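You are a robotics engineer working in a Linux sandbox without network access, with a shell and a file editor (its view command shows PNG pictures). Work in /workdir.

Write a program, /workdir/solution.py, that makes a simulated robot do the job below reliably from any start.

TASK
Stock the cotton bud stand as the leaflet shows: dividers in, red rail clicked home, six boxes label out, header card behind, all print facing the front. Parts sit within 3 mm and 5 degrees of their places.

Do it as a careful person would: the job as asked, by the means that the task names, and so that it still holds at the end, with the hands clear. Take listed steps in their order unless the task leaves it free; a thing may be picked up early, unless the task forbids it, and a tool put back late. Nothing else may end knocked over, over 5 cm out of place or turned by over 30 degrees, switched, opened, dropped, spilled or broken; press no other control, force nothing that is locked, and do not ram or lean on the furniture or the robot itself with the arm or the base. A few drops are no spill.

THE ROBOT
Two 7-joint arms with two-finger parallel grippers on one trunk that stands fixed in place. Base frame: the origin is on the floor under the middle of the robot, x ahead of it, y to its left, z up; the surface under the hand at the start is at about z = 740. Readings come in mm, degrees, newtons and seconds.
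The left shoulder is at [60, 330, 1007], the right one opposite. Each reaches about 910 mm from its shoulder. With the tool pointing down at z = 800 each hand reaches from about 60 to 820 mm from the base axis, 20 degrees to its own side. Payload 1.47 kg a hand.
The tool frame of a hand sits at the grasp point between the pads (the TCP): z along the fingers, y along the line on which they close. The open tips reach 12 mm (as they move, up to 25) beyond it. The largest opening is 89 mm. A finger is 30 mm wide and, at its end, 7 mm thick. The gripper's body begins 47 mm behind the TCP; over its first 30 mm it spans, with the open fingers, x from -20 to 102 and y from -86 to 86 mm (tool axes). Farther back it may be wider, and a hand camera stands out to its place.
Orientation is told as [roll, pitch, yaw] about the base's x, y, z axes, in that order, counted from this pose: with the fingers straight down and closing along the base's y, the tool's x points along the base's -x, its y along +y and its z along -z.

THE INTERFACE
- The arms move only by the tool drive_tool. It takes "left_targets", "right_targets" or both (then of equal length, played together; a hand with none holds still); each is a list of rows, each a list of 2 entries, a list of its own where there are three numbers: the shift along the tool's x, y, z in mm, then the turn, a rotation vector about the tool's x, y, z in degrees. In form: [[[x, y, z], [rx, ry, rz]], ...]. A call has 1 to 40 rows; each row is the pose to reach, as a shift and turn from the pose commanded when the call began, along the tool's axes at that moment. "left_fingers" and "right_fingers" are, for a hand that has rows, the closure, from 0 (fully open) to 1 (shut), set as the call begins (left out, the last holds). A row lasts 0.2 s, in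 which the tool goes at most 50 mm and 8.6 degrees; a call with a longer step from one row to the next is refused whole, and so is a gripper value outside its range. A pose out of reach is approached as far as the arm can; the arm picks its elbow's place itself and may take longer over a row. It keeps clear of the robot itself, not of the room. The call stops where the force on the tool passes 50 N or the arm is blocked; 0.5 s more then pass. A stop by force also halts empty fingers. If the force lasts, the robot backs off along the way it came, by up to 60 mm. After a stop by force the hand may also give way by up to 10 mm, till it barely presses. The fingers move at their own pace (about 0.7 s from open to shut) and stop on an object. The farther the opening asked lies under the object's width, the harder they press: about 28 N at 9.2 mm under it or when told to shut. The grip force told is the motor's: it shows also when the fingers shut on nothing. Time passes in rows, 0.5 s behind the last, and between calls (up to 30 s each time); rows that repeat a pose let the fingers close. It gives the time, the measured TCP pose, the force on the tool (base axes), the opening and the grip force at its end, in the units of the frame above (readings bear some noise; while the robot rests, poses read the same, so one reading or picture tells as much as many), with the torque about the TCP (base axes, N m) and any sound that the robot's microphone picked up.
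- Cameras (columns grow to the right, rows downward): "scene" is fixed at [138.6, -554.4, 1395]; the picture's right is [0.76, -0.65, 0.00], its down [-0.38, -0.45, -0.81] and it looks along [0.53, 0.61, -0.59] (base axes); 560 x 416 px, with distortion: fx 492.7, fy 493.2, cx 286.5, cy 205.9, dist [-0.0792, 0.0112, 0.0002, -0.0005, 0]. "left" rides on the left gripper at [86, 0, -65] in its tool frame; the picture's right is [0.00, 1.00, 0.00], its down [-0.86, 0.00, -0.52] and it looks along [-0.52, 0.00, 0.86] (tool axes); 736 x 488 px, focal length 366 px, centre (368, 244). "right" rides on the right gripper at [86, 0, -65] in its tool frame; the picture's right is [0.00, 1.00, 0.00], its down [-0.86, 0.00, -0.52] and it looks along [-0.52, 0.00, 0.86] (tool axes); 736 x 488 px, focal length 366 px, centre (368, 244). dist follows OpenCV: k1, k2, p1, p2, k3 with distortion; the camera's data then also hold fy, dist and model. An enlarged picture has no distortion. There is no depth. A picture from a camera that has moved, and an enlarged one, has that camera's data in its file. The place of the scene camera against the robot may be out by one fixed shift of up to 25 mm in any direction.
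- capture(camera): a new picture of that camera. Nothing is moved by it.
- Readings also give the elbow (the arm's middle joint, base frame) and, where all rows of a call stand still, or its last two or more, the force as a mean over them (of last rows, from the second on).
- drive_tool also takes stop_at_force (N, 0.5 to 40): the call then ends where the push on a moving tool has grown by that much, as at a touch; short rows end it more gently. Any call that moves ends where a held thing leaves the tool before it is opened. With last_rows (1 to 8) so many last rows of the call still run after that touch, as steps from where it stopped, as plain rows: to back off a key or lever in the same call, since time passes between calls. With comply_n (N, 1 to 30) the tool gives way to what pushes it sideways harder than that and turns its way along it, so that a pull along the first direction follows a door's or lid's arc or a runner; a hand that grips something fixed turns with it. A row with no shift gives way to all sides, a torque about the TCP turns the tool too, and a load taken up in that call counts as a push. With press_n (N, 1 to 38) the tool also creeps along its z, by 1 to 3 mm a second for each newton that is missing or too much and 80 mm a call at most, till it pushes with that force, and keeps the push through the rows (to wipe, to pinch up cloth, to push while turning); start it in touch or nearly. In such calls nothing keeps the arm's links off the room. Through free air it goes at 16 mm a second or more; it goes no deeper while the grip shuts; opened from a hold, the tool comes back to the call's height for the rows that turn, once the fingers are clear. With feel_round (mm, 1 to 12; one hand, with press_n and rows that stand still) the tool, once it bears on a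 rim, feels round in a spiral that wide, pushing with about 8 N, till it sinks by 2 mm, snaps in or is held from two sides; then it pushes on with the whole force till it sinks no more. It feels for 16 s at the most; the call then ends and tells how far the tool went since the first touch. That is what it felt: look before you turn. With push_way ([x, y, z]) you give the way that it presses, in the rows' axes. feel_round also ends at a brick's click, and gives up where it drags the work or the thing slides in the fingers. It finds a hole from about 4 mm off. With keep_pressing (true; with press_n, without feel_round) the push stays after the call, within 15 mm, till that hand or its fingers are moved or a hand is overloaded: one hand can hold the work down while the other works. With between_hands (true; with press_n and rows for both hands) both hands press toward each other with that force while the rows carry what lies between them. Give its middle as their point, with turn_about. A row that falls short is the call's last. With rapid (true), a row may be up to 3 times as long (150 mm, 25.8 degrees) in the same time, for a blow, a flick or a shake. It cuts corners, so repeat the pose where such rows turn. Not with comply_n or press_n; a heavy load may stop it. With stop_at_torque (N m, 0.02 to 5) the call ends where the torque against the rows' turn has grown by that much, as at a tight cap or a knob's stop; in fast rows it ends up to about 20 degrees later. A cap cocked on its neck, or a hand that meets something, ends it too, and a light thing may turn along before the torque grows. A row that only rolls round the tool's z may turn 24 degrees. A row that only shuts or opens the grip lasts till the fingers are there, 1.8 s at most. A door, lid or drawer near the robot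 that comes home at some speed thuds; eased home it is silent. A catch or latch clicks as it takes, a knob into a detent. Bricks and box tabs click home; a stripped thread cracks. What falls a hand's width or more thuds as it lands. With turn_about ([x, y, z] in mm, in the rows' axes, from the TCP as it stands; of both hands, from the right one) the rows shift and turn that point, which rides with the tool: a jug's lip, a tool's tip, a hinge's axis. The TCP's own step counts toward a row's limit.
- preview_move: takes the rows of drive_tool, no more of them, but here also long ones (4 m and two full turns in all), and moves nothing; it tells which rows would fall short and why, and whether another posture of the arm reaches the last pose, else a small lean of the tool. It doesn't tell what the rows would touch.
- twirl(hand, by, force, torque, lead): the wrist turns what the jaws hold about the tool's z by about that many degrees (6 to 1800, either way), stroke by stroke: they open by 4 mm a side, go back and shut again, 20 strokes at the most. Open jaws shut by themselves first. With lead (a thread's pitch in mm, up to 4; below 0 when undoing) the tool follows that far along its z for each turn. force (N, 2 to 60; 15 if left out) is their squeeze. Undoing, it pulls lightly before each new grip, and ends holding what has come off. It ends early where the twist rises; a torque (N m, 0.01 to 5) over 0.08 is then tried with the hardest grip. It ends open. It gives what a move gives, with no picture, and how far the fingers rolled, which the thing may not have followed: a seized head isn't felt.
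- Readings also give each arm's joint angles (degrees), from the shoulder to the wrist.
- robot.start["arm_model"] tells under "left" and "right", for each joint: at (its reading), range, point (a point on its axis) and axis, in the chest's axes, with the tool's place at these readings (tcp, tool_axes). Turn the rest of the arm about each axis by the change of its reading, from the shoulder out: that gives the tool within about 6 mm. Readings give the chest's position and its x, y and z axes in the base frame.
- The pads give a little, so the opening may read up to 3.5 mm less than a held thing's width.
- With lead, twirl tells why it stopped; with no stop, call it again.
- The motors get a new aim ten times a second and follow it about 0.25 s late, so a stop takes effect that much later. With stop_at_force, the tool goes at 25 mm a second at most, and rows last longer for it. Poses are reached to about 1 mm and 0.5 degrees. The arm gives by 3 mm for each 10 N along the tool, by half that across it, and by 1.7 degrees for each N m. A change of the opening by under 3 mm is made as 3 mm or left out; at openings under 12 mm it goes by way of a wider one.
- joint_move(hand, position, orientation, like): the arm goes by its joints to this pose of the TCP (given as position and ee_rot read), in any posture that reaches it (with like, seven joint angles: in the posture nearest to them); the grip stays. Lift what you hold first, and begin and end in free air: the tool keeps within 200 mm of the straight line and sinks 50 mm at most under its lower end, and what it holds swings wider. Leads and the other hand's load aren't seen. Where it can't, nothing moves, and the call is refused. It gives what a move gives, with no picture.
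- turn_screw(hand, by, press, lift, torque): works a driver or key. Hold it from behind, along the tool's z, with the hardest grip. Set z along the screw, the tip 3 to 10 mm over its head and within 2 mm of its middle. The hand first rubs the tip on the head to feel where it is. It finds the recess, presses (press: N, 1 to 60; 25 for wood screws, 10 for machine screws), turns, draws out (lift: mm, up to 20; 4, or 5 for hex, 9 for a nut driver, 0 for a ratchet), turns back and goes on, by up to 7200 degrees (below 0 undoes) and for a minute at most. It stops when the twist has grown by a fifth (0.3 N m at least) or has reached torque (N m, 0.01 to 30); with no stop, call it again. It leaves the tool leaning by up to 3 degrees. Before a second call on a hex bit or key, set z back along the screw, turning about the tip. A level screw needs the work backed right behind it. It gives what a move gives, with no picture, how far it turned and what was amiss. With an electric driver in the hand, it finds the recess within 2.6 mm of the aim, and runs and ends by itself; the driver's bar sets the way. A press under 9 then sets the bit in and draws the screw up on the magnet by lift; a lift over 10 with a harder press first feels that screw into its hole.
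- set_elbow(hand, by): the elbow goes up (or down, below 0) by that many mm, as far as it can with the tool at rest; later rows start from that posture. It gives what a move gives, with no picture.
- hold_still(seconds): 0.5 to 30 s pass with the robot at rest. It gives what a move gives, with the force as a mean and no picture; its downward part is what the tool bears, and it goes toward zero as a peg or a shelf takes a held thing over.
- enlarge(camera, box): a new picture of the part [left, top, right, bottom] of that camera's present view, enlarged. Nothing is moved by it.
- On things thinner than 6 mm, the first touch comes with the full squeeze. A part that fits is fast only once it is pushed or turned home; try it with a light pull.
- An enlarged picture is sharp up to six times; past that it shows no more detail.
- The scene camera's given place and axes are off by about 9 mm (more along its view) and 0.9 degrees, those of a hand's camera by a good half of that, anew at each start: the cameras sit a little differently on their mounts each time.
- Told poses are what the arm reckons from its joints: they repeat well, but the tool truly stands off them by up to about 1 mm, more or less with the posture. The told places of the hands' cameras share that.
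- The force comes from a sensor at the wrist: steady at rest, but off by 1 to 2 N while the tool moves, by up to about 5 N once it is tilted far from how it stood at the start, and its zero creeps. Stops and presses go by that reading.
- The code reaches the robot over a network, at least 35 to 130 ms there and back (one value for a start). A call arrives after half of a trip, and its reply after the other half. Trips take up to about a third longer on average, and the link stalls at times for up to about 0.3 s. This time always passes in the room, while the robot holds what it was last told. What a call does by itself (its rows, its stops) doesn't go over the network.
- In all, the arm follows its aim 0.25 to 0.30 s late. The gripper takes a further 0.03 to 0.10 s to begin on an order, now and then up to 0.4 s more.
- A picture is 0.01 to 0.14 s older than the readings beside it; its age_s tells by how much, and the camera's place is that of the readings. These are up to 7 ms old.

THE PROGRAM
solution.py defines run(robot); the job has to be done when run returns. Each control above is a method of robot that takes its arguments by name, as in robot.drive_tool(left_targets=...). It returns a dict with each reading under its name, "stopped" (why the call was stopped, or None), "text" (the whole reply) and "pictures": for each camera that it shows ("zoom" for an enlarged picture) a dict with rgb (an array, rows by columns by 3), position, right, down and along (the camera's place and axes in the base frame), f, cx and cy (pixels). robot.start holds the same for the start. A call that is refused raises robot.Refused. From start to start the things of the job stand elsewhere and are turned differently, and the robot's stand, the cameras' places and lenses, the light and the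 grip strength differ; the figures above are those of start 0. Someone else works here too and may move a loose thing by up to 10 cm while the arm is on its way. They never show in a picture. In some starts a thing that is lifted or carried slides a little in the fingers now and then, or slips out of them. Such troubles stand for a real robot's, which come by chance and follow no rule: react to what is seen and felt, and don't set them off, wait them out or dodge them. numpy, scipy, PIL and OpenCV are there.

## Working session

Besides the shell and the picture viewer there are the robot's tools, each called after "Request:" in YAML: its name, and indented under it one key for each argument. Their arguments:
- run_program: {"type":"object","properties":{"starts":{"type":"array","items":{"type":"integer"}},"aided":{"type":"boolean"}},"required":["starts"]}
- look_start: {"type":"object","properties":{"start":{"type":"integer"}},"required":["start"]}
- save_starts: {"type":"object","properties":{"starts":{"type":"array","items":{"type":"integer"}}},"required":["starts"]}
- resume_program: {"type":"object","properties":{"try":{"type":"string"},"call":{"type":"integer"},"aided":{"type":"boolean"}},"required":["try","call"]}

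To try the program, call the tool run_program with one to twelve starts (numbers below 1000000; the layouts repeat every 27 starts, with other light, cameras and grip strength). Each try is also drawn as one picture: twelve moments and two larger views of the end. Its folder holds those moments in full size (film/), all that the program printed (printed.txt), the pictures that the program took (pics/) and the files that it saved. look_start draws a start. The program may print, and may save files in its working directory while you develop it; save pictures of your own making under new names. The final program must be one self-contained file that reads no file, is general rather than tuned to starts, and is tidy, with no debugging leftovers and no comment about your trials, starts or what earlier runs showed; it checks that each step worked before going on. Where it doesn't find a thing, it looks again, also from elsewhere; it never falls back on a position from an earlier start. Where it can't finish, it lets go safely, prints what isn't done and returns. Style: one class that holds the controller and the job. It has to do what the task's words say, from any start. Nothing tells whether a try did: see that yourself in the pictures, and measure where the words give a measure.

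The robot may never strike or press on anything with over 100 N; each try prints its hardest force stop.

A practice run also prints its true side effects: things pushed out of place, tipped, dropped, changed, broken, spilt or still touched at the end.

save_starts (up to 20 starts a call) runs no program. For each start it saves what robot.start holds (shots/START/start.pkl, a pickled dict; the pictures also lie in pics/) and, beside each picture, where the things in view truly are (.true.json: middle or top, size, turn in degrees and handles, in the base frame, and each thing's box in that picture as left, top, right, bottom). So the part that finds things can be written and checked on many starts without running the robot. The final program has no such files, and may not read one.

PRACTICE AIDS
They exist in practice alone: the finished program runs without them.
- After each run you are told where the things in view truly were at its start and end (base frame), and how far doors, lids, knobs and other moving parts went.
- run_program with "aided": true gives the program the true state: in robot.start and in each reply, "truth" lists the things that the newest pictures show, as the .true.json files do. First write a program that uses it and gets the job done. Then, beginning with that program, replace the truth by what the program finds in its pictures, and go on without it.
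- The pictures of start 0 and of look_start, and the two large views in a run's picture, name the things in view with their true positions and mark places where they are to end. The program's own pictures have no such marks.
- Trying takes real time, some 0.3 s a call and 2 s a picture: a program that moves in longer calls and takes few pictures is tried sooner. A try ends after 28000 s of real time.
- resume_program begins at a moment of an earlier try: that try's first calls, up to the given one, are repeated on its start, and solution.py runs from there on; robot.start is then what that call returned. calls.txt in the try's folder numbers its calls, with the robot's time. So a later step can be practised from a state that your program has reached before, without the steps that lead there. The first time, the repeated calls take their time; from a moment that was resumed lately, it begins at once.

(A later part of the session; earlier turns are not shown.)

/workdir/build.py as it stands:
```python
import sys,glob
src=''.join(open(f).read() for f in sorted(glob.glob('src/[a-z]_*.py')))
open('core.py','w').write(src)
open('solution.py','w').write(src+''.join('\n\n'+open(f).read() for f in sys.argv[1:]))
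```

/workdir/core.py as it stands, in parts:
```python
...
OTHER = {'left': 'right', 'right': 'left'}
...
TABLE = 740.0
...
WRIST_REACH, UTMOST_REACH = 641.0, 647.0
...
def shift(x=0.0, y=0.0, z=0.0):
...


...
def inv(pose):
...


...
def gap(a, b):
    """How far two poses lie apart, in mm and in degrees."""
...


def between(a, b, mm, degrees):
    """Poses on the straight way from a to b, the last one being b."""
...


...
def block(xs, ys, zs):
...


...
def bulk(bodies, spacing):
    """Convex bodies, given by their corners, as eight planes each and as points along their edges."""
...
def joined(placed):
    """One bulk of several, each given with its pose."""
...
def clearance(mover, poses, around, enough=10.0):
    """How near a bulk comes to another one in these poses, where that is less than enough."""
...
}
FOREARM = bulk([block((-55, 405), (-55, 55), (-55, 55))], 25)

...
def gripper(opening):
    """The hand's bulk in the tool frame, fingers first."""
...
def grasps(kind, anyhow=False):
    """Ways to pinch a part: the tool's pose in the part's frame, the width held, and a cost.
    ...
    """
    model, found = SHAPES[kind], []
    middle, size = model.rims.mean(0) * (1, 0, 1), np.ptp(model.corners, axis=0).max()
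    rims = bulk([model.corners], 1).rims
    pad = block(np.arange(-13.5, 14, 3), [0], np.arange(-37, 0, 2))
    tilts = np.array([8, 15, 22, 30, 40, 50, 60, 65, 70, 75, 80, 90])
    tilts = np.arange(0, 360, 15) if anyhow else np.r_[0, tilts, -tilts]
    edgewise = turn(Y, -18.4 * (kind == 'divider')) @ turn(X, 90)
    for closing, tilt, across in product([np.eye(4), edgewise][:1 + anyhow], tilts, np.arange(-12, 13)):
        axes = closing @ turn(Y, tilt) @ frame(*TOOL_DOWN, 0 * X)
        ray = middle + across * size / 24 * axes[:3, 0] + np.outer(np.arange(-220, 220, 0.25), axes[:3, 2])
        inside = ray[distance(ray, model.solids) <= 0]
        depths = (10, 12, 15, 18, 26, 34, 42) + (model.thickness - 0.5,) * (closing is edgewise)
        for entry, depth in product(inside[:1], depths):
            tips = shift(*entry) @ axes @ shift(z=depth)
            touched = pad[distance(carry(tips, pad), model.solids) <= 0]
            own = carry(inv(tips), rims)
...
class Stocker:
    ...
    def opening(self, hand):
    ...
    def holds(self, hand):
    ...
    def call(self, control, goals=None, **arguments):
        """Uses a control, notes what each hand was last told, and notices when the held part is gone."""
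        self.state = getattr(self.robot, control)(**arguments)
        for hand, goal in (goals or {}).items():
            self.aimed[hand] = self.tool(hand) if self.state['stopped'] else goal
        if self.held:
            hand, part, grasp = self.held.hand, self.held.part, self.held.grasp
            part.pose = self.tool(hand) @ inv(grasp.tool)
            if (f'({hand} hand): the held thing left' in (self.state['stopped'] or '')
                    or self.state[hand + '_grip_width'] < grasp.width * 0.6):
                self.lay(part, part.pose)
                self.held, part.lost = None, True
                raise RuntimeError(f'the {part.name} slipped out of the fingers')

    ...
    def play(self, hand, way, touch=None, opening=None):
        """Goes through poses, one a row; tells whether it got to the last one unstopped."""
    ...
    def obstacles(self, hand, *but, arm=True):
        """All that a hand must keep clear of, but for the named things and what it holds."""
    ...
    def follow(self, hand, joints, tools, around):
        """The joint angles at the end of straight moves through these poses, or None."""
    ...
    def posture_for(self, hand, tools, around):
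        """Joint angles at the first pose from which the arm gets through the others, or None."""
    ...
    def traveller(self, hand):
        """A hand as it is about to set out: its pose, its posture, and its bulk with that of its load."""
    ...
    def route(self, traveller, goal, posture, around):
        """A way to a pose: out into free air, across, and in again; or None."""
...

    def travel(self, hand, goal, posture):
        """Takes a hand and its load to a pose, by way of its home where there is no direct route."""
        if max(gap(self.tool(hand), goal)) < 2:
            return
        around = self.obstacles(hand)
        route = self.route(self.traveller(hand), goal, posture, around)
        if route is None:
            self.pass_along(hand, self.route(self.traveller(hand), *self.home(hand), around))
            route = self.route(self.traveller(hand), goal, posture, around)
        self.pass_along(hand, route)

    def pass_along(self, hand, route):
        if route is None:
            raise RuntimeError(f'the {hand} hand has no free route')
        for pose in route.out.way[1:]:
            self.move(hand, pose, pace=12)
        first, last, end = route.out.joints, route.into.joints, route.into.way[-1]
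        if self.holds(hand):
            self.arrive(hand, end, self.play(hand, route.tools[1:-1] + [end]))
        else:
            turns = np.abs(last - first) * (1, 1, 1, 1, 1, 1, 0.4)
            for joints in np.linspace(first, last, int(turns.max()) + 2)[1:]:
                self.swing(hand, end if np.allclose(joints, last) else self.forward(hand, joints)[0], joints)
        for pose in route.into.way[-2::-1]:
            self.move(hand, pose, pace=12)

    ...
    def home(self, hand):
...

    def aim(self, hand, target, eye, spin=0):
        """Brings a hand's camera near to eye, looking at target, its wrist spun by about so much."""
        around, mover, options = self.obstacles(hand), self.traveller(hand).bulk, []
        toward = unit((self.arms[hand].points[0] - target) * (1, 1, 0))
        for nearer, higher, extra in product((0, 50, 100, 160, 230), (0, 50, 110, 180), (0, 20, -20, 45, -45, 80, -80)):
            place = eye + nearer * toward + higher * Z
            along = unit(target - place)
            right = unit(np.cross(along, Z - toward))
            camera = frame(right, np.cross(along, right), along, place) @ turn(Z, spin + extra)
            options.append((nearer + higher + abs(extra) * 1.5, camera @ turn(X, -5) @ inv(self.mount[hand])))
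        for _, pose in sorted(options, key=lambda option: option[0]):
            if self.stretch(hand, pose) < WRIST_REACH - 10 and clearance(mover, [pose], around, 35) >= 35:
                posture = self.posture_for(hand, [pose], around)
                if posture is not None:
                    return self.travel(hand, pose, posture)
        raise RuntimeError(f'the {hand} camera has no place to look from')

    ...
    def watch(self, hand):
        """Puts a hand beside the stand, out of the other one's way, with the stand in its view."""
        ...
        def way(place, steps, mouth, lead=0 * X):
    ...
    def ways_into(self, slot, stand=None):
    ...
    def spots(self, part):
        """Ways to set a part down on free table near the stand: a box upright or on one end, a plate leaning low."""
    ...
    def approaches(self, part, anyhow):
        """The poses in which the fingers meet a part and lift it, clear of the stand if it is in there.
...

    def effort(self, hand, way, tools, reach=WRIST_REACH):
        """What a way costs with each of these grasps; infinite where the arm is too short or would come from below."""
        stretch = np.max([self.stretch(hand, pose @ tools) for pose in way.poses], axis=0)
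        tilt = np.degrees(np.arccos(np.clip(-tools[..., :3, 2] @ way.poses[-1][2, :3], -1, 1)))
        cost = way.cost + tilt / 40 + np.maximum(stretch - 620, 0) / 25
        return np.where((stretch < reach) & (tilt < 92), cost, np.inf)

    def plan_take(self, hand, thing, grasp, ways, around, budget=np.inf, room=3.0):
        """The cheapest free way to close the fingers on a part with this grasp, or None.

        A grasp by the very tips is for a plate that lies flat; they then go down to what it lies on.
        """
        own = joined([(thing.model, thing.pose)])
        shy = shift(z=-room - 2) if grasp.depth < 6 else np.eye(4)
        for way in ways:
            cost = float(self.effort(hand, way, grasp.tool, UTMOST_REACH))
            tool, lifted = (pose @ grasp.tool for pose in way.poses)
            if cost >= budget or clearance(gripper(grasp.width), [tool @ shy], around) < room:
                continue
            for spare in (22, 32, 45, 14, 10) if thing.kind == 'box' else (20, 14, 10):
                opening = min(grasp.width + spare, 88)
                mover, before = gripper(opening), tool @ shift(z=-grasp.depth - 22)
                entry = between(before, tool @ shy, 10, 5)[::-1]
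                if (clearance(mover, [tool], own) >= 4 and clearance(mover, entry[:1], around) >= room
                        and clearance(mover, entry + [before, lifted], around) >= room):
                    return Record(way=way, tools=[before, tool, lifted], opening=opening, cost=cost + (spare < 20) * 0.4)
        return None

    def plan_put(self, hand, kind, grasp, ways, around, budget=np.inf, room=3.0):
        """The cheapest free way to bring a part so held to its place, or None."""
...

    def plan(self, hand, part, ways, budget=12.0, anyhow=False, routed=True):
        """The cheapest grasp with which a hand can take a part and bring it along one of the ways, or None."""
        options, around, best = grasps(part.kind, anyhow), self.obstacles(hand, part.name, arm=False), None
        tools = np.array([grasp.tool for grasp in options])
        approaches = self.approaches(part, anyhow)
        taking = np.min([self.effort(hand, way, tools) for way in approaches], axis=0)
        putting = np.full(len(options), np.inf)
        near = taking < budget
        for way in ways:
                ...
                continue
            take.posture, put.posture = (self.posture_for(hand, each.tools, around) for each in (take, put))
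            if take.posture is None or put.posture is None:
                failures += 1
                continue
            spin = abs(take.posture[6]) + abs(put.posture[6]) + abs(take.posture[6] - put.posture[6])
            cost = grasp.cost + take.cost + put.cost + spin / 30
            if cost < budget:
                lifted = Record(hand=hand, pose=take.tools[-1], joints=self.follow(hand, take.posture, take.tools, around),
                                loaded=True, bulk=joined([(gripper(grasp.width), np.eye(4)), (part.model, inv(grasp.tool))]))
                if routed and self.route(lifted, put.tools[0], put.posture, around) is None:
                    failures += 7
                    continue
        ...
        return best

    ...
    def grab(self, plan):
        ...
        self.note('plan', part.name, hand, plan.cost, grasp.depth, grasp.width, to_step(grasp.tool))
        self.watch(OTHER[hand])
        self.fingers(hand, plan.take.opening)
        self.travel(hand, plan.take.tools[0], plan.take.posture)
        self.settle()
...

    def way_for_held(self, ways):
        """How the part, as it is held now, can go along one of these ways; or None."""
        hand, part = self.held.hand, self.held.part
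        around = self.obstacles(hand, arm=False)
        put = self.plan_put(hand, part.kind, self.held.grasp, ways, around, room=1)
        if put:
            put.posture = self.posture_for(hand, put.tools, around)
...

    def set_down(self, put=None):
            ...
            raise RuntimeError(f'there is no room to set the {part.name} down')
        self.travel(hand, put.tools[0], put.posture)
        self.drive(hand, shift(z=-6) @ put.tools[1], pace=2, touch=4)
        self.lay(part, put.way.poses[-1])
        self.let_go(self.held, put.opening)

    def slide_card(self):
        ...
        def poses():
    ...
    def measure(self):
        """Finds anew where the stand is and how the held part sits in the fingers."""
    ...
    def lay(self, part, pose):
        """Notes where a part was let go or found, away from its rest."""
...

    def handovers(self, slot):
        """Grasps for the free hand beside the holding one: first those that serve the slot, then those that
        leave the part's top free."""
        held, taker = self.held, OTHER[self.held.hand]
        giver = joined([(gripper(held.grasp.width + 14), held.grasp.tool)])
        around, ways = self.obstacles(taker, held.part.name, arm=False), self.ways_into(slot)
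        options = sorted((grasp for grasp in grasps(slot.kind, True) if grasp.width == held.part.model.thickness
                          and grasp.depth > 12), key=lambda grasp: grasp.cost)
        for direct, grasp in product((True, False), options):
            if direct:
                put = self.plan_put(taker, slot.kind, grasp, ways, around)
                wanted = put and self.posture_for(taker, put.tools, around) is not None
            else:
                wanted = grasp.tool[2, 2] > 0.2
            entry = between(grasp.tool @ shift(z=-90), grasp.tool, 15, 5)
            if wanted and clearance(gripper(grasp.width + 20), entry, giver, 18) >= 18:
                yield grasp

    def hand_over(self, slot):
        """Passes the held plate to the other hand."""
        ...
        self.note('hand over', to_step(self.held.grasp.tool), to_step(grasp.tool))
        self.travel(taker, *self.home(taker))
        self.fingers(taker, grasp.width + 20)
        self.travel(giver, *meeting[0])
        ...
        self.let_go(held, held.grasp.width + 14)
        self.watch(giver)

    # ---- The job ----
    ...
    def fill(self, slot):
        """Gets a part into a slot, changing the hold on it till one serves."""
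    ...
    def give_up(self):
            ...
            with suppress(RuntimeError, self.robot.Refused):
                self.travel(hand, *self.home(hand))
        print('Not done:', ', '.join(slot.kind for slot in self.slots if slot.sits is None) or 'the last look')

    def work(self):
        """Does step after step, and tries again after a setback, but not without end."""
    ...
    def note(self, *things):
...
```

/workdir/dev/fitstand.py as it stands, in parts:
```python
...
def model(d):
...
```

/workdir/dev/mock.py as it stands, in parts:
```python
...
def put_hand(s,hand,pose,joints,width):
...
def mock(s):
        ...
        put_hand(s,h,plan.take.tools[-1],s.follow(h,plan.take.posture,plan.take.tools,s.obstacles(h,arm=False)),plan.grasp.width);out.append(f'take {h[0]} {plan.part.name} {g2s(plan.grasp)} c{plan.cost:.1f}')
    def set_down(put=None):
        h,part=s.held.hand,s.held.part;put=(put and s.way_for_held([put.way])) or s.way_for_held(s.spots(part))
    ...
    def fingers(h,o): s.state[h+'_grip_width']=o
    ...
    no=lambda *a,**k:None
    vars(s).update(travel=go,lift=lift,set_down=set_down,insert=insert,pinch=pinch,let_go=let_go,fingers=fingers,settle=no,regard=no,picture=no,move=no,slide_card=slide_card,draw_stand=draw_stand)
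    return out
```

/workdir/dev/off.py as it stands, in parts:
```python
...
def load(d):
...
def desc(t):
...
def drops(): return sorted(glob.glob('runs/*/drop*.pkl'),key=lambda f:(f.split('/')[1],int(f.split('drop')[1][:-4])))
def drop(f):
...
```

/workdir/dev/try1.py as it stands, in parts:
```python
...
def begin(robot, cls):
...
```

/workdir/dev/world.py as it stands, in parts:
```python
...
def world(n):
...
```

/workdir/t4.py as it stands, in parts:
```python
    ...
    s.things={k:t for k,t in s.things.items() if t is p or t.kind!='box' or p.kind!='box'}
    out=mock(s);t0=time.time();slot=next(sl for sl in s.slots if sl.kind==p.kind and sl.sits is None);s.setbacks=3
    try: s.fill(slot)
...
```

```bash
cd /workdir; export OMP_NUM_THREADS=1 OPENBLAS_NUM_THREADS=1; cat > t.py <<'E'
from dev.mock import *
from collections import Counter
i=19
f=drops()[i];s,V,p,T=drop(f);p.pose=pickle.load(open(f'/tmp/pose{i}.pkl','rb'));s.lay(p,p.pose)
h='left';G=grasps(p.kind,True);A=s.approaches(p,True);around=s.obstacles(h,p.name,arm=False);W=s.spots(p);print(len(W),Counter(tuple(w.poses[1][2,:3].round()) for w in W))
tools=np.array([g.tool for g in G]);e=s.effort(h,A[0],tools);pu=np.min([s.effort(h,w,tools) for w in W],0);least=e+pu+[g.cost for g in G];n=0
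for k in np.argsort(least)[:6000:7]:
    g=G[k];take=s.plan_take(h,p,g,A,around)
    if take:
        put=s.plan_put(h,'box',g,W,around);n+=1
        c=[float(s.effort(h,w,g.tool)) for w in W];j=np.argsort(c)[:14]
        if n%8==1: print(round(least[k],1),g2s(g),put is not None,[(int(W[q].poses[1][2,2].round()),round(c[q],1)) for q in j[[0,5,11,13]]])
E
python t.py | head -30
```

```text
144 Counter({(np.float64(0.0), np.float64(0.0), np.float64(1.0)): 48, (np.float64(-1.0), np.float64(0.0), np.float64(0.0)): 48, (np.float64(1.0), np.float64(0.0), np.float64(0.0)): 48})
3.5 w76d34@[-9,4,38]z[-0.0,-1.0,0.0] False [(1, 2.4), (1, 3.2), (1, 3.8), (1, 3.9)]
4.0 w76d26@[-8,12,38]z[0.3,-1.0,0.0] False [(1, 2.3), (1, 3.2), (1, 3.7), (1, 3.9)]
4.1 w76d34@[-8,4,38]z[-0.3,-1.0,0.0] False [(1, 2.7), (1, 3.3), (1, 3.9), (1, 4.2)]
4.4 w76d26@[22,12,38]z[-0.0,-1.0,0.0] False [(1, 2.7), (1, 3.3), (1, 3.9), (1, 4.0)]
4.5 w76d26@[-11,12,38]z[-0.3,-1.0,0.0] False [(1, 2.7), (1, 3.3), (1, 3.9), (1, 4.2)]
4.6 w76d18@[9,20,38]z[0.3,-1.0,0.0] False [(1, 2.3), (1, 3.2), (1, 3.8), (1, 3.9)]
4.8 w76d26@[28,13,38]z[0.5,-0.9,0.0] False [(1, 2.3), (1, 2.9), (1, 3.7), (1, 3.7)]
4.9 w76d26@[-8,13,38]z[-0.5,-0.9,0.0] False [(1, 2.7), (1, 3.4), (1, 3.9), (1, 4.2)]
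5.0 w76d26@[45,12,38]z[-0.0,-1.0,0.0] False [(1, 2.7), (1, 3.3), (1, 3.9), (1, 4.2)]
5.1 w76d34@[42,9,38]z[0.7,-0.7,0.0] False [(1, 2.2), (1, 2.9), (1, 3.4), (1, 3.7)]
5.1 w76d34@[-22,13,38]z[0.9,-0.5,0.0] False [(1, 2.2), (1, 2.9), (1, 3.4), (1, 3.7)]
5.3 w76d34@[-31,13,38]z[0.9,-0.5,0.0] False [(1, 2.2), (1, 2.9), (1, 3.4), (1, 3.7)]
5.5 w76d12@[-7,26,38]z[0.3,-1.0,0.0] False [(1, 2.3), (1, 3.2), (1, 3.8), (1, 4.2)]
5.6 w76d42@[31,7,38]z[-0.9,-0.5,0.0] False [(1, 2.7), (1, 3.7), (1, 3.9), (1, 4.2)]
5.7 w76d26@[-44,13,38]z[-0.5,-0.9,0.0] False [(1, 2.7), (1, 3.3), (1, 3.9), (1, 3.9)]
5.7 w76d15@[-10,22,38]z[0.7,-0.7,0.0] False [(1, 2.2), (1, 2.9), (1, 3.4), (1, 3.7)]
5.8 w76d15@[40,23,38]z[-0.0,-1.0,0.0] False [(1, 2.7), (1, 3.4), (1, 3.9), (1, 4.2)]
5.9 w76d26@[-42,15,38]z[-0.7,-0.7,0.0] False [(1, 2.7), (1, 3.3), (1, 3.8), (1, 3.9)]
6.0 w76d12@[-35,26,38]z[0.3,-1.0,0.0] False [(1, 2.3), (1, 3.2), (1, 3.8), (1, 4.2)]
6.1 w76d10@[4,28,38]z[-0.0,-1.0,0.0] False [(1, 2.7), (1, 3.3), (1, 4.0), (1, 4.2)]
6.2 w76d12@[1,25,38]z[0.7,-0.7,0.0] False [(1, 2.2), (1, 2.9), (1, 3.4), (1, 3.7)]
6.3 w76d10@[18,28,38]z[-0.0,-1.0,0.0] False [(1, 2.7), (1, 3.3), (1, 4.0), (1, 4.2)]
6.4 w76d15@[43,23,38]z[-0.3,-1.0,0.0] False [(1, 2.9), (1, 3.7), (1, 4.2), (1, 4.2)]
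6.6 w76d10@[-35,28,38]z[0.3,-1.0,0.0] False [(1, 2.3), (1, 3.2), (1, 3.8), (1, 4.2)]
6.7 w76d26@[46,15,38]z[-0.7,-0.7,0.0] False [(1, 3.2), (1, 3.8), (1, 4.2), (1, 4.2)]
6.8 w76d18@[33,20,38]z[-0.7,-0.7,0.0] False [(1, 3.2), (1, 3.8), (1, 4.2), (1, 4.2)]
6.8 w76d12@[-13,25,38]z[-0.7,-0.7,0.0] False [(1, 2.7), (1, 3.4), (1, 3.9), (1, 4.2)]
```

```bash
cd /workdir; python - <<'E'
from dev.sub import *
between('e',"    def effort(","    def plan_take(",'''    def effort(self, hand, way, tools, reach=WRIST_REACH):
        """What a way costs with each of these grasps; infinite where the arm is too short or would come from below."""
        stretch = np.max([self.stretch(hand, pose @ tools) for pose in way.poses], axis=0)
        heights = np.array([pose[2] @ tools for pose in way.poses])
        lowest = (heights[..., :3] @ BODY_CORNERS.T + heights[..., 3:]).min((0, -1))
        tilt = np.degrees(np.arccos(np.clip(-heights[-1, ..., 2], -1, 1)))
        cost = way.cost + tilt / 40 + np.maximum(stretch - 620, 0) / 25
        return np.where((stretch < reach) & (tilt < 92) & (lowest > TABLE), cost, np.inf)

''')
sub('a',"FOREARM = bulk(","BODY_CORNERS = np.vstack([block((-22, 22), (-52, 52), [-47]), [(110, 0, -58)]])\nFOREARM = bulk(")
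sub('a',"    for closing, tilt, across in product([np.eye(4), edgewise][:1 + anyhow], tilts, np.arange(-12, 13)):","    for closing, tilt, across in product([np.eye(4), edgewise][:1 + anyhow], tilts, range(-12, 13, 1 + anyhow)):")
E
python build.py;export OMP_NUM_THREADS=1 OPENBLAS_NUM_THREADS=1; sed -i 's/^    out=mock(s)/    s.things.pop("left divider",0) if i==6 else 0\n    out=mock(s)/' t4.py;  (timeout 550 python t4.py 6 7 8 15 16 17 26 0 1 2 3 > o1 2>&1 & timeout 550 python t4.py 4 5 9 10 12 19 21 24 25 > o2 2>&1; wait); cat o1 o2 | sed 's/  */ /g' | cut -c1-400;python - <<'E'
import cv2,numpy as np
cv2.imwrite('/tmp/m.png',np.vstack([cv2.imread(f'/tmp/d{i}.png') for i in (6,7)]))
E
```

```text
6 t1 FAIL no divider can be brought to its place
7 t0 FAIL no divider can be brought to its place
8 t33 take l rail w32d6@[0,22,16]z[-0.0,-1.0,0.0] c5.8 | over r w6d15@[84,0,42]z[0.0,0.0,-1.0] | IN r
15 t53 take r right divider w77d4@[-34,-15,32]z[0.0,1.0,-0.0] c9.3 | over l w4d34@[14,0,96]z[0.5,0.0,-0.9] | (via home) | IN l
16 t0 take l left divider w4d26@[-35,0,70]z[0.6,0.0,-0.8] c5.6 | IN l
17 t9 take l rail w32d15@[28,12,16]z[-0.0,-1.0,0.0] c3.9 | over r w6d15@[-28,0,42]z[0.0,0.0,-1.0] | IN r
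26 t1 FAIL no card can be brought to its place
0 t1 take l box 2 w43d42@[1,0,58]z[-0.3,0.0,-1.0] c4.3 | IN l
1 t3 take l box 1 w76d34@[-24,-6,38]z[0.5,0.9,-0.0] c8.7 | down [353. 323. 794.] up[-1. 0. 0.] | take l box 1 w43d42@[-2,0,62]z[0.6,0.0,-0.8] c3.1 | IN l
2 t2 take l box 5 w76d42@[1,-1,38]z[0.5,-0.9,0.0] c8.1 | down [353. 3. 794.] up[-1. 0. 0.] | take l box 5 w43d42@[-2,0,62]z[0.6,0.0,-0.8] c3.1 | IN l
3 t2 take l box 6 w76d34@[-1,-5,38]z[0.3,1.0,-0.0] c8.4 | down [389. 16. 794.] up[-1. 0. 0.] | take l box 6 w43d34@[-12,0,71]z[0.9,0.0,-0.5] c3.4 | IN l
4 t4 (via home) | FAIL no route
5 t1 take r box 4 w43d42@[5,0,58]z[-0.3,0.0,-1.0] c2.9 | IN r
9 t0 take l box 1 w43d42@[-4,0,59]z[0.4,0.0,-0.9] c4.1 | IN l
10 t2 take l box 2 w76d34@[4,-9,38]z[0.7,0.7,-0.0] c8.3 | down [361. 42. 794.] up[-1. 0. 0.] | take l box 2 w43d42@[-12,0,68]z[0.9,0.0,-0.4] c3.9 | IN l
12 t0 take l box 6 w43d42@[-4,0,59]z[0.4,0.0,-0.9] c4.2 | IN l
19 t1 take l box 2 w76d34@[-1,5,38]z[0.3,-1.0,0.0] c8.4 | down [361. -78. 794.] up[-1. 0. 0.] | take l box 2 w43d42@[-10,0,64]z[0.8,0.0,-0.6] c3.3 | IN l
21 t0 take r box 4 w43d42@[1,0,58]z[-0.3,0.0,-1.0] c2.9 | IN r
24 t4 take r box 2 w76d34@[4,6,38]z[-0.5,-0.9,0.0] c8.4 | down [359. 38. 794.] up[1. 0. 0.] | take r box 2 w43d42@[2,0,62]z[-0.6,0.0,-0.8] c3.1 | IN r
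25 t3 take r box 5 w76d34@[1,-5,38]z[-0.3,1.0,-0.0] c8.5 | down [359. 38. 794.] up[1. 0. 0.] | take r box 5 w43d42@[2,0,62]z[-0.6,0.0,-0.8] c3.1 | IN r
```

View /tmp/m.png

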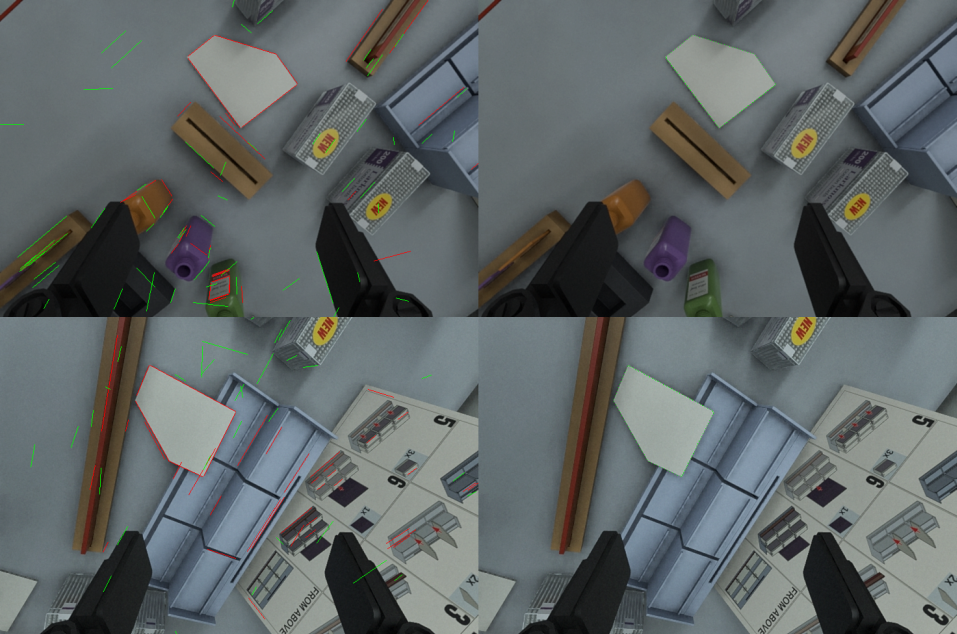

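```bash
cd /workdir; export OMP_NUM_THREADS=1 OPENBLAS_NUM_THREADS=1; cat > t.py <<'E'
from dev.mock import *
from collections import Counter
for i in (6,7):
    f=drops()[i];s,V,p,T=drop(f);p.pose=pickle.load(open(f'/tmp/pose{i}.pkl','rb'));s.lay(p,p.pose);print(i,desc(p))
    h='right' if i==6 else 'left'
    G=[g for g in grasps(p.kind,True) if g.width>4];A=s.approaches(p,True);around=s.obstacles(h,p.name,arm=False)
    e=s.effort(h,A[0],np.array([g.tool for g in G]));ok=[g for g,c in zip(G,e) if c<20];own=joined([(p.model,p.pose)]);R=[]
    for g in ok:
        tool=p.pose@g.tool;shy=shift(z=-5) if g.depth<6 else np.eye(4);o=min(g.width+14,88)
        R.append((round(clearance(gripper(o),[tool@shy],around),1),round(clearance(gripper(g.width),[tool@shy],around),1),round(clearance(gripper(o),[tool],own),1),g2s(g),round(g.cost,1)))
    print(len(ok),*sorted(R,key=lambda r:-min(r[:3]))[:5],*sorted(R,key=lambda r:-min(r[:2]))[:5],sep='\n')
E
python t.py | sed 's/np.float[0-9]*//g'
```

```text
6 right divider [ 510.8 -264.3  741.4] [-89.8  -0.   -2.2] s=0.00 n=0
124
((-4.3), (-1.9), (5.7), 'w70d4@[-44,-17,29]z[0.0,1.0,-0.0]', (9.5))
((-4.3), (-1.9), (5.7), 'w70d4@[-44,-17,29]z[0.0,1.0,-0.0]', (9.5))
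((-6.9), (-3.9), (4.7), 'w77d4@[-34,-15,32]z[0.0,1.0,-0.0]', (9.2))
((-6.9), (-3.9), (4.7), 'w77d4@[-34,-15,32]z[0.0,1.0,-0.0]', (9.2))
((-7.4), (-6.7), (5.7), 'w70d10@[-44,-10,29]z[0.0,1.0,-0.0]', (5.8))
((-4.3), (-1.9), (5.7), 'w70d4@[-44,-17,29]z[0.0,1.0,-0.0]', (9.5))
((-4.3), (-1.9), (5.7), 'w70d4@[-44,-17,29]z[0.0,1.0,-0.0]', (9.5))
((-6.9), (-3.9), (4.7), 'w77d4@[-34,-15,32]z[0.0,1.0,-0.0]', (9.2))
((-6.9), (-3.9), (4.7), 'w77d4@[-34,-15,32]z[0.0,1.0,-0.0]', (9.2))
((-7.4), (-6.7), (5.7), 'w70d10@[-44,-10,29]z[0.0,1.0,-0.0]', (5.8))
7 left divider [635.6 209.8 752.8] [ 89.1 -10.7   5.1] s=0.00 n=0
117
((-3.3), (0.1), (4.7), 'w77d4@[-34,15,32]z[-0.0,-1.0,0.0]', (9.2))
((-3.3), (0.1), (4.7), 'w77d4@[-34,15,32]z[-0.0,-1.0,0.0]', (9.2))
((-3.3), (-4.7), (4.7), 'w77d10@[-33,8,32]z[-0.2,-1.0,-0.1]', (5.3))
((-3.3), (-4.7), (4.7), 'w77d10@[-33,8,32]z[-0.2,-1.0,-0.1]', (5.3))
((-4.6), (-6.4), (6.3), 'w70d10@[-43,10,29]z[-0.2,-1.0,-0.1]', (5.8))
((-3.3), (0.1), (4.7), 'w77d4@[-34,15,32]z[-0.0,-1.0,0.0]', (9.2))
((-3.3), (0.1), (4.7), 'w77d4@[-34,15,32]z[-0.0,-1.0,0.0]', (9.2))
((-3.3), (-4.7), (4.7), 'w77d10@[-33,8,32]z[-0.2,-1.0,-0.1]', (5.3))
((-3.3), (-4.7), (4.7), 'w77d10@[-33,8,32]z[-0.2,-1.0,-0.1]', (5.3))
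((-4.6), (-6.4), (6.3), 'w70d10@[-43,10,29]z[-0.2,-1.0,-0.1]', (5.8))
```

```bash
cd /workdir; python - <<'E'
from dev.sub import *
between('g',"    def handovers(","    def hand_over(",'''    def handovers(self, slot):
        """Grasps for the free hand beside the holding one; last come those that only leave the part's top free."""
        held, taker, ways = self.held, OTHER[self.held.hand], self.ways_into(slot)
        giver = joined([(gripper(held.grasp.width + 14), held.grasp.tool)])
        around = self.obstacles(taker, held.part.name, arm=False)
        options = [grasp for grasp in grasps(slot.kind, True)
                   if grasp.width == held.part.model.thickness and grasp.depth > 12]
        tools = np.array([grasp.tool for grasp in options])
        interim = tools[:, 2, 2] > 0.2
        costs = np.where(interim, 50, self.effort(taker, ways[0], tools)) + [grasp.cost for grasp in options]
        for i in np.argsort(costs)[:np.isfinite(costs).sum()]:
            entry = between(tools[i] @ shift(z=-90), tools[i], 15, 5)
            if (clearance(gripper(options[i].width + 20), entry, giver, 18) >= 18
                    and (interim[i] or self.way_for(taker, slot.kind, options[i], ways, around, 3))):
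                yield options[i]

''')
between('f',"    def way_for_held(","    def set_down(",'''    def way_for_held(self, ways):
        """How the part, as it is held now, can go along one of these ways; or None."""
        held = self.held
        return self.way_for(held.hand, held.part.kind, held.grasp, ways, self.obstacles(held.hand, arm=False), 1)

''')
sub('e',"    def plan(self, hand,",'''    def way_for(self, hand, kind, grasp, ways, around, room):
        """The like, with a posture in which the arm gets along it."""
        put = self.plan_put(hand, kind, grasp, ways, around, room=room)
        if put:
            put.posture = self.posture_for(hand, put.tools, around)
        return put if put and put.posture is not None else None

    def connects(self, hand, part, grasp, take, put, around):
        """Whether there is a route from where a part is lifted to where it is put, and to a part astray at all."""
        bulk_ = joined([(gripper(grasp.width), np.eye(4)), (part.model, inv(grasp.tool))])
        lifted = Record(hand=hand, pose=take.tools[-1], joints=self.follow(hand, take.posture, take.tools, around),
                        loaded=True, bulk=bulk_)
        pose, joints = self.home(hand)
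        empty = Record(hand=hand, pose=pose, joints=joints, loaded=False, bulk=gripper(take.opening))
        return (self.route(lifted, put.tools[0], put.posture, around)
                and (not part.astray or self.route(empty, take.tools[0], take.posture, self.obstacles(hand, arm=False))))

    def plan(self, hand,''')
between('e',"                lifted = Record(hand=hand, pose=take.tools[-1], joints=self.follow(hand, take.posture, take.tools, around),\n                                loaded","                    failures += 7","                if routed and not self.connects(hand, part, grasp, take, put, around):\n")
E
cat > dev/chaos.py <<'E'
PLANS = {0: [0, 2], 1: [3, 5, 7], 2: [1, 4, 9], 3: [2, 6, 8]}
class Chaos(Dev):
    """practice only: lets parts fall on their way"""
    def pass_along(s, hand, route):
        i = sum(slot.sits is not None for slot in s.slots)
        if not (s.holds(hand) and route and i in s.todo): return super().pass_along(hand, route)
        s.todo.remove(i)
        way = [p for a, b in zip(route.out.way, route.out.way[1:]) for p in between(a, b, 15, 6)] + route.tools[1:]
        back = route.into.way[::-1]; way += [p for a, b in zip(back, back[1:]) for p in between(a, b, 15, 6)]
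        k = s.rng.integers(1, len(way) + 1); held = s.held
        s.play(hand, way[:k]); s.held = None
        s.play(hand, (way[k:] + way[-1:] * 3)[:3], opening=held.grasp.width + 8)
        s.note('DROP', held.part, k, len(way)); s.held = held; s.fingers(hand, 0)
def run(robot):
    s = begin(robot, Chaos)
    if not RESUME:
        s.rng = np.random.default_rng(int(abs(s.robot.start['pictures']['scene']['f']) * 1000))
        s.todo = list(PLANS[CHOICE if CHOICE is not None else int(s.rng.integers(4))]); print('drops', s.todo)
    try: s.work()
    finally: print('cpu', round(time.process_time()), 'calls', s.robot.n)
CHOICE = None
E
python build.py; export OMP_NUM_THREADS=1 OPENBLAS_NUM_THREADS=1; cat > dev/planall.py <<'E'
from dev.world import *
from dev.mock import mock
for n in map(int,sys.argv[1:]):
    s=world(n);t0=time.time();out=mock(s)
    try:
        for slot in s.slots: s.fill(slot)
    except RuntimeError as e: out.append(f'FAIL {e}')
    print(n,round(time.time()-t0),' '.join(o.split()[-1] if o.startswith('take') else '' if o.startswith('IN') else f'[{o}]' for o in out),flush=True)
E
(timeout 570 python t4.py 4 8 15 17 > o1 2>&1; timeout 500 python -m dev.planall 0 5 6 12 >> o1 2>&1 & timeout 570 python -m dev.planall 14 15 18 21 22 23 > o2 2>&1; wait); cat o1 o2 | sed 's/  */ /g' | cut -c1-300
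```

```text
4 t4 (via home) | FAIL no route
8 t1 take l rail w32d6@[0,22,16]z[-0.0,-1.0,0.0] c5.8 | over r w6d15@[113,0,42]z[0.0,0.0,-1.0] | IN r
15 t57 take r right divider w77d4@[-34,-15,32]z[0.0,1.0,-0.0] c9.3 | over l w4d34@[14,0,96]z[0.5,0.0,-0.9] | (via home) | IN l
17 t10 take l rail w32d15@[28,12,16]z[-0.0,-1.0,0.0] c3.9 | over r w6d15@[-28,0,42]z[0.0,0.0,-1.0] | IN r
0 41 c1.2 [slide] c3.1 c2.0 c0.8 c0.8 c1.1 c4.0 c4.0 c4.9 c2.3 
5 32 c1.6 [slide] c3.1 c2.0 c0.8 c0.9 c1.5 c4.2 c6.0 c3.7 [down [360. 140. 740.] up[0. 0. 1.]] c3.9 c3.1 
6 67 c1.3 [slide] c3.1 c2.0 [DRAW 7 623] c0.8 c0.9 c1.2 c3.8 c5.4 c5.1 [down [360. 100. 740.] up[0. 0. 1.]] c3.8 c3.0 
12 41 c1.5 [slide] c3.1 c2.0 c0.8 c0.8 c1.0 c4.1 c6.0 c3.9 [down [360. 140. 740.] up[0. 0. 1.]] c3.9 c2.3 
14 32 c2.4 [slide] c3.0 c2.0 [DRAW 22 624] c0.8 c0.9 c2.1 c4.6 c6.5 c5.5 [down [360. 140. 740.] up[0. 0. 1.]] c3.8 c3.4 
15 58 c1.7 [slide] c3.2 c2.0 [DRAW 38 636] c2.4 c1.3 c2.3 c3.9 c4.0 c3.9 c4.7 
18 31 c1.2 [slide] c3.1 c2.0 c1.6 c0.9 c1.4 c3.9 c4.6 c4.1 [down [360. 40. 740.] up[0. 0. 1.]] c3.8 c3.7 
21 105 c1.2 [slide] c3.1 c2.0 [DRAW 7 649] c2.7 c1.6 c1.7 c3.9 c4.0 c5.4 c5.5 
22 21 c1.7 [slide] c3.1 c2.0 [DRAW 4 624] c1.5 c0.9 c2.7 c4.0 c4.7 c4.1 [down [360. 100. 740.] up[0. 0. 1.]] c3.8 c3.6 
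23 31 c1.8 [slide] c3.0 c2.0 [DRAW 16 622] c1.1 c0.8 c2.3 c3.9 c5.6 c4.0 c3.4 
```

```bash
cd /workdir; export OMP_NUM_THREADS=1 OPENBLAS_NUM_THREADS=1; sed 's/except RuntimeError as e: out.append(f.FAIL {e}.)/except RuntimeError as e: import traceback;traceback.print_exc(-4);print({k:desc(t) for k,t in s.things.items()})/' t4.py > t.py; python t.py 4 2>&1 | cut -c1-600
```

```text
Traceback (most recent call last):
  File "/workdir/core.py", line 1912, in fill
    self.fetch(slot)
    ~~~~~~~~~~^^^^^^
  File "/workdir/core.py", line 1900, in fetch
    self.lift(plan)
    ~~~~~~~~~^^^^^^
  File "/workdir/dev/mock.py", line 20, in lift
    h=plan.hand;s.watch(OTHER[h]);s.state[h+'_grip_width']=plan.take.opening;go(h,plan.take.tools[0],plan.take.posture)
                                                                             ~~^^^^^^^^^^^^^^^^^^^^^^^^^^^^^^^^^^^^^^^^
  File "/workdir/dev/mock.py", line 17, in go
    if r is None: raise RuntimeError('no route')
                  ^^^^^^^^^^^^^^^^^^^^^^^^^^^^^^
RuntimeError: no route
{'stand': 'stand [668.8  40.7 740.1] [  0.1   0.  -99.9] s=0.95 n=2937', 'leaflet': 'leaflet [921.9  46.4 740.1] [ -0.    0.  -89.3] s=0.88 n=166', 'box 3': 'box 3 [508.8 -55.4 776.5] [  90.5   -0.  -102.4] s=0.00 n=0', 'rail rest': 'rail rest [464.7  60.3 739.6] [ -0.1  -0.  -92. ] s=0.75 n=290', 'card rest': 'card rest [586.4 453.  740.1] [ 0.1 -0.1 10.8] s=0.91 n=154', 'card': 'card [688.4 493.  770.7] [ -0.2 -16.2  10.7] s=0.96 n=129', 'divider rest': 'divider rest [ 677.9 -368.3  740. ] [-0.1 -0.1 25.5] s=0.86 n=208'}
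4 t3 (via home)
```

```bash
cd /workdir; python - <<'E'
from dev.sub import *
between('b',"    def travel(","    def pass_along(",'''    def travel(self, hand, goal, posture):
        """Takes a hand and its load to a pose; failing a direct route, it goes home first, and then the other hand."""
        if max(gap(self.tool(hand), goal)) < 2:
            return
        for next_ in (hand, OTHER[hand], None):
            route = self.route(self.traveller(hand), goal, posture, self.obstacles(hand))
            if route:
                return self.pass_along(hand, route)
            if next_ == hand or next_ and not self.holds(next_):
                self.go_home(next_)
        raise RuntimeError(f'the {hand} hand has no free route')

''')
sub('b',"""        if route is None:
            raise RuntimeError(f'the {hand} hand has no free route')
        for pose in route.out.way[1:]:""","""        for pose in route.out.way[1:]:""")
sub('b',"""    def aim(self, hand,""",'''    def at_home(self, hand):
        return max(gap(self.tool(hand), self.home(hand)[0])) < 5

    def go_home(self, hand):
        """Takes a hand up and to its own side, if there is a route."""
        if not self.at_home(hand):
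            route = self.route(self.traveller(hand), *self.home(hand), self.obstacles(hand))
            if route:
                self.pass_along(hand, route)

    def aim(self, hand,''')
sub('f',"""        self.watch(OTHER[hand])
        self.fingers(hand, plan.take.opening)
""","""        (self.go_home if part.astray else self.watch)(OTHER[hand])
        self.fingers(hand, plan.take.opening)
""")
sub('f',"""            self.travel(hand, put.tools[0], put.posture)
            self.measure()
""","""            self.travel(hand, put.tools[0], put.posture)
            if self.setbacks or self.at_home(OTHER[hand]):
                self.watch(OTHER[hand])
            self.measure()
""")
sub('g',"        self.travel(taker, *self.home(taker))\n","        self.go_home(taker)\n")
sub('g',"        self.watch(giver)\n","        self.go_home(giver)\n")
sub('h',"""        if self.held:
            self.watch(OTHER[self.held.hand])
        elif slot is self.slots[3] and self.setbacks < 3:
""","""        if slot is self.slots[3] and not self.held and self.setbacks < 3:
""")
sub('h',"self.travel(hand, *self.home(hand))","self.go_home(hand)")
s=open('dev/mock.py').read()
s=s.replace("h=plan.hand;s.watch(OTHER[h]);","h=plan.hand;(s.go_home if plan.part.astray else s.watch)(OTHER[h]);").replace("vars(s).update(travel=go,","vars(s).update(go_home=lambda h:put_hand(s,h,*s.home(h),s.opening(h)),travel=go,")
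open('dev/mock.py','w').write(s)
E
python build.py dev/rec.py dev/try1.py dev/chaos.py; export OMP_NUM_THREADS=1 OPENBLAS_NUM_THREADS=1; python t4.py 4; python -m pyflakes core.py 2>&1 | head; python - <<'E'
import pickle,numpy as np
for n in range(0,40):
    f=pickle.load(open(f'shots/{n}/start.pkl','rb'))['pictures']['scene']['f']
    print(n,int(np.random.default_rng(int(abs(f)*1000)).integers(4)),end='; ')
E
```

```text
4 t3 take l box 3 w76d42@[-1,-1,38]z[-0.5,-0.9,0.0] c8.0 | down [367.  77. 794.] up[1. 0. 0.] | take r box 3 w43d42@[2,0,62]z[-0.6,0.0,-0.8] c3.1 | IN r
python3.13: No module named pyflakes
0 1; 1 0; 2 1; 3 3; 4 2; 5 1; 6 0; 7 3; 8 0; 9 0; 10 1; 11 1; 12 1; 13 1; 14 1; 15 1; 16 3; 17 1; 18 1; 19 0; 20 1; 21 0; 22 1; 23 1; 24 3; 25 1; 26 1; 27 1; 28 3; 29 1; 30 1; 31 0; 32 3; 33 2; 34 3; 35 1; 36 0; 37 1; 38 0; 39 0; 
```

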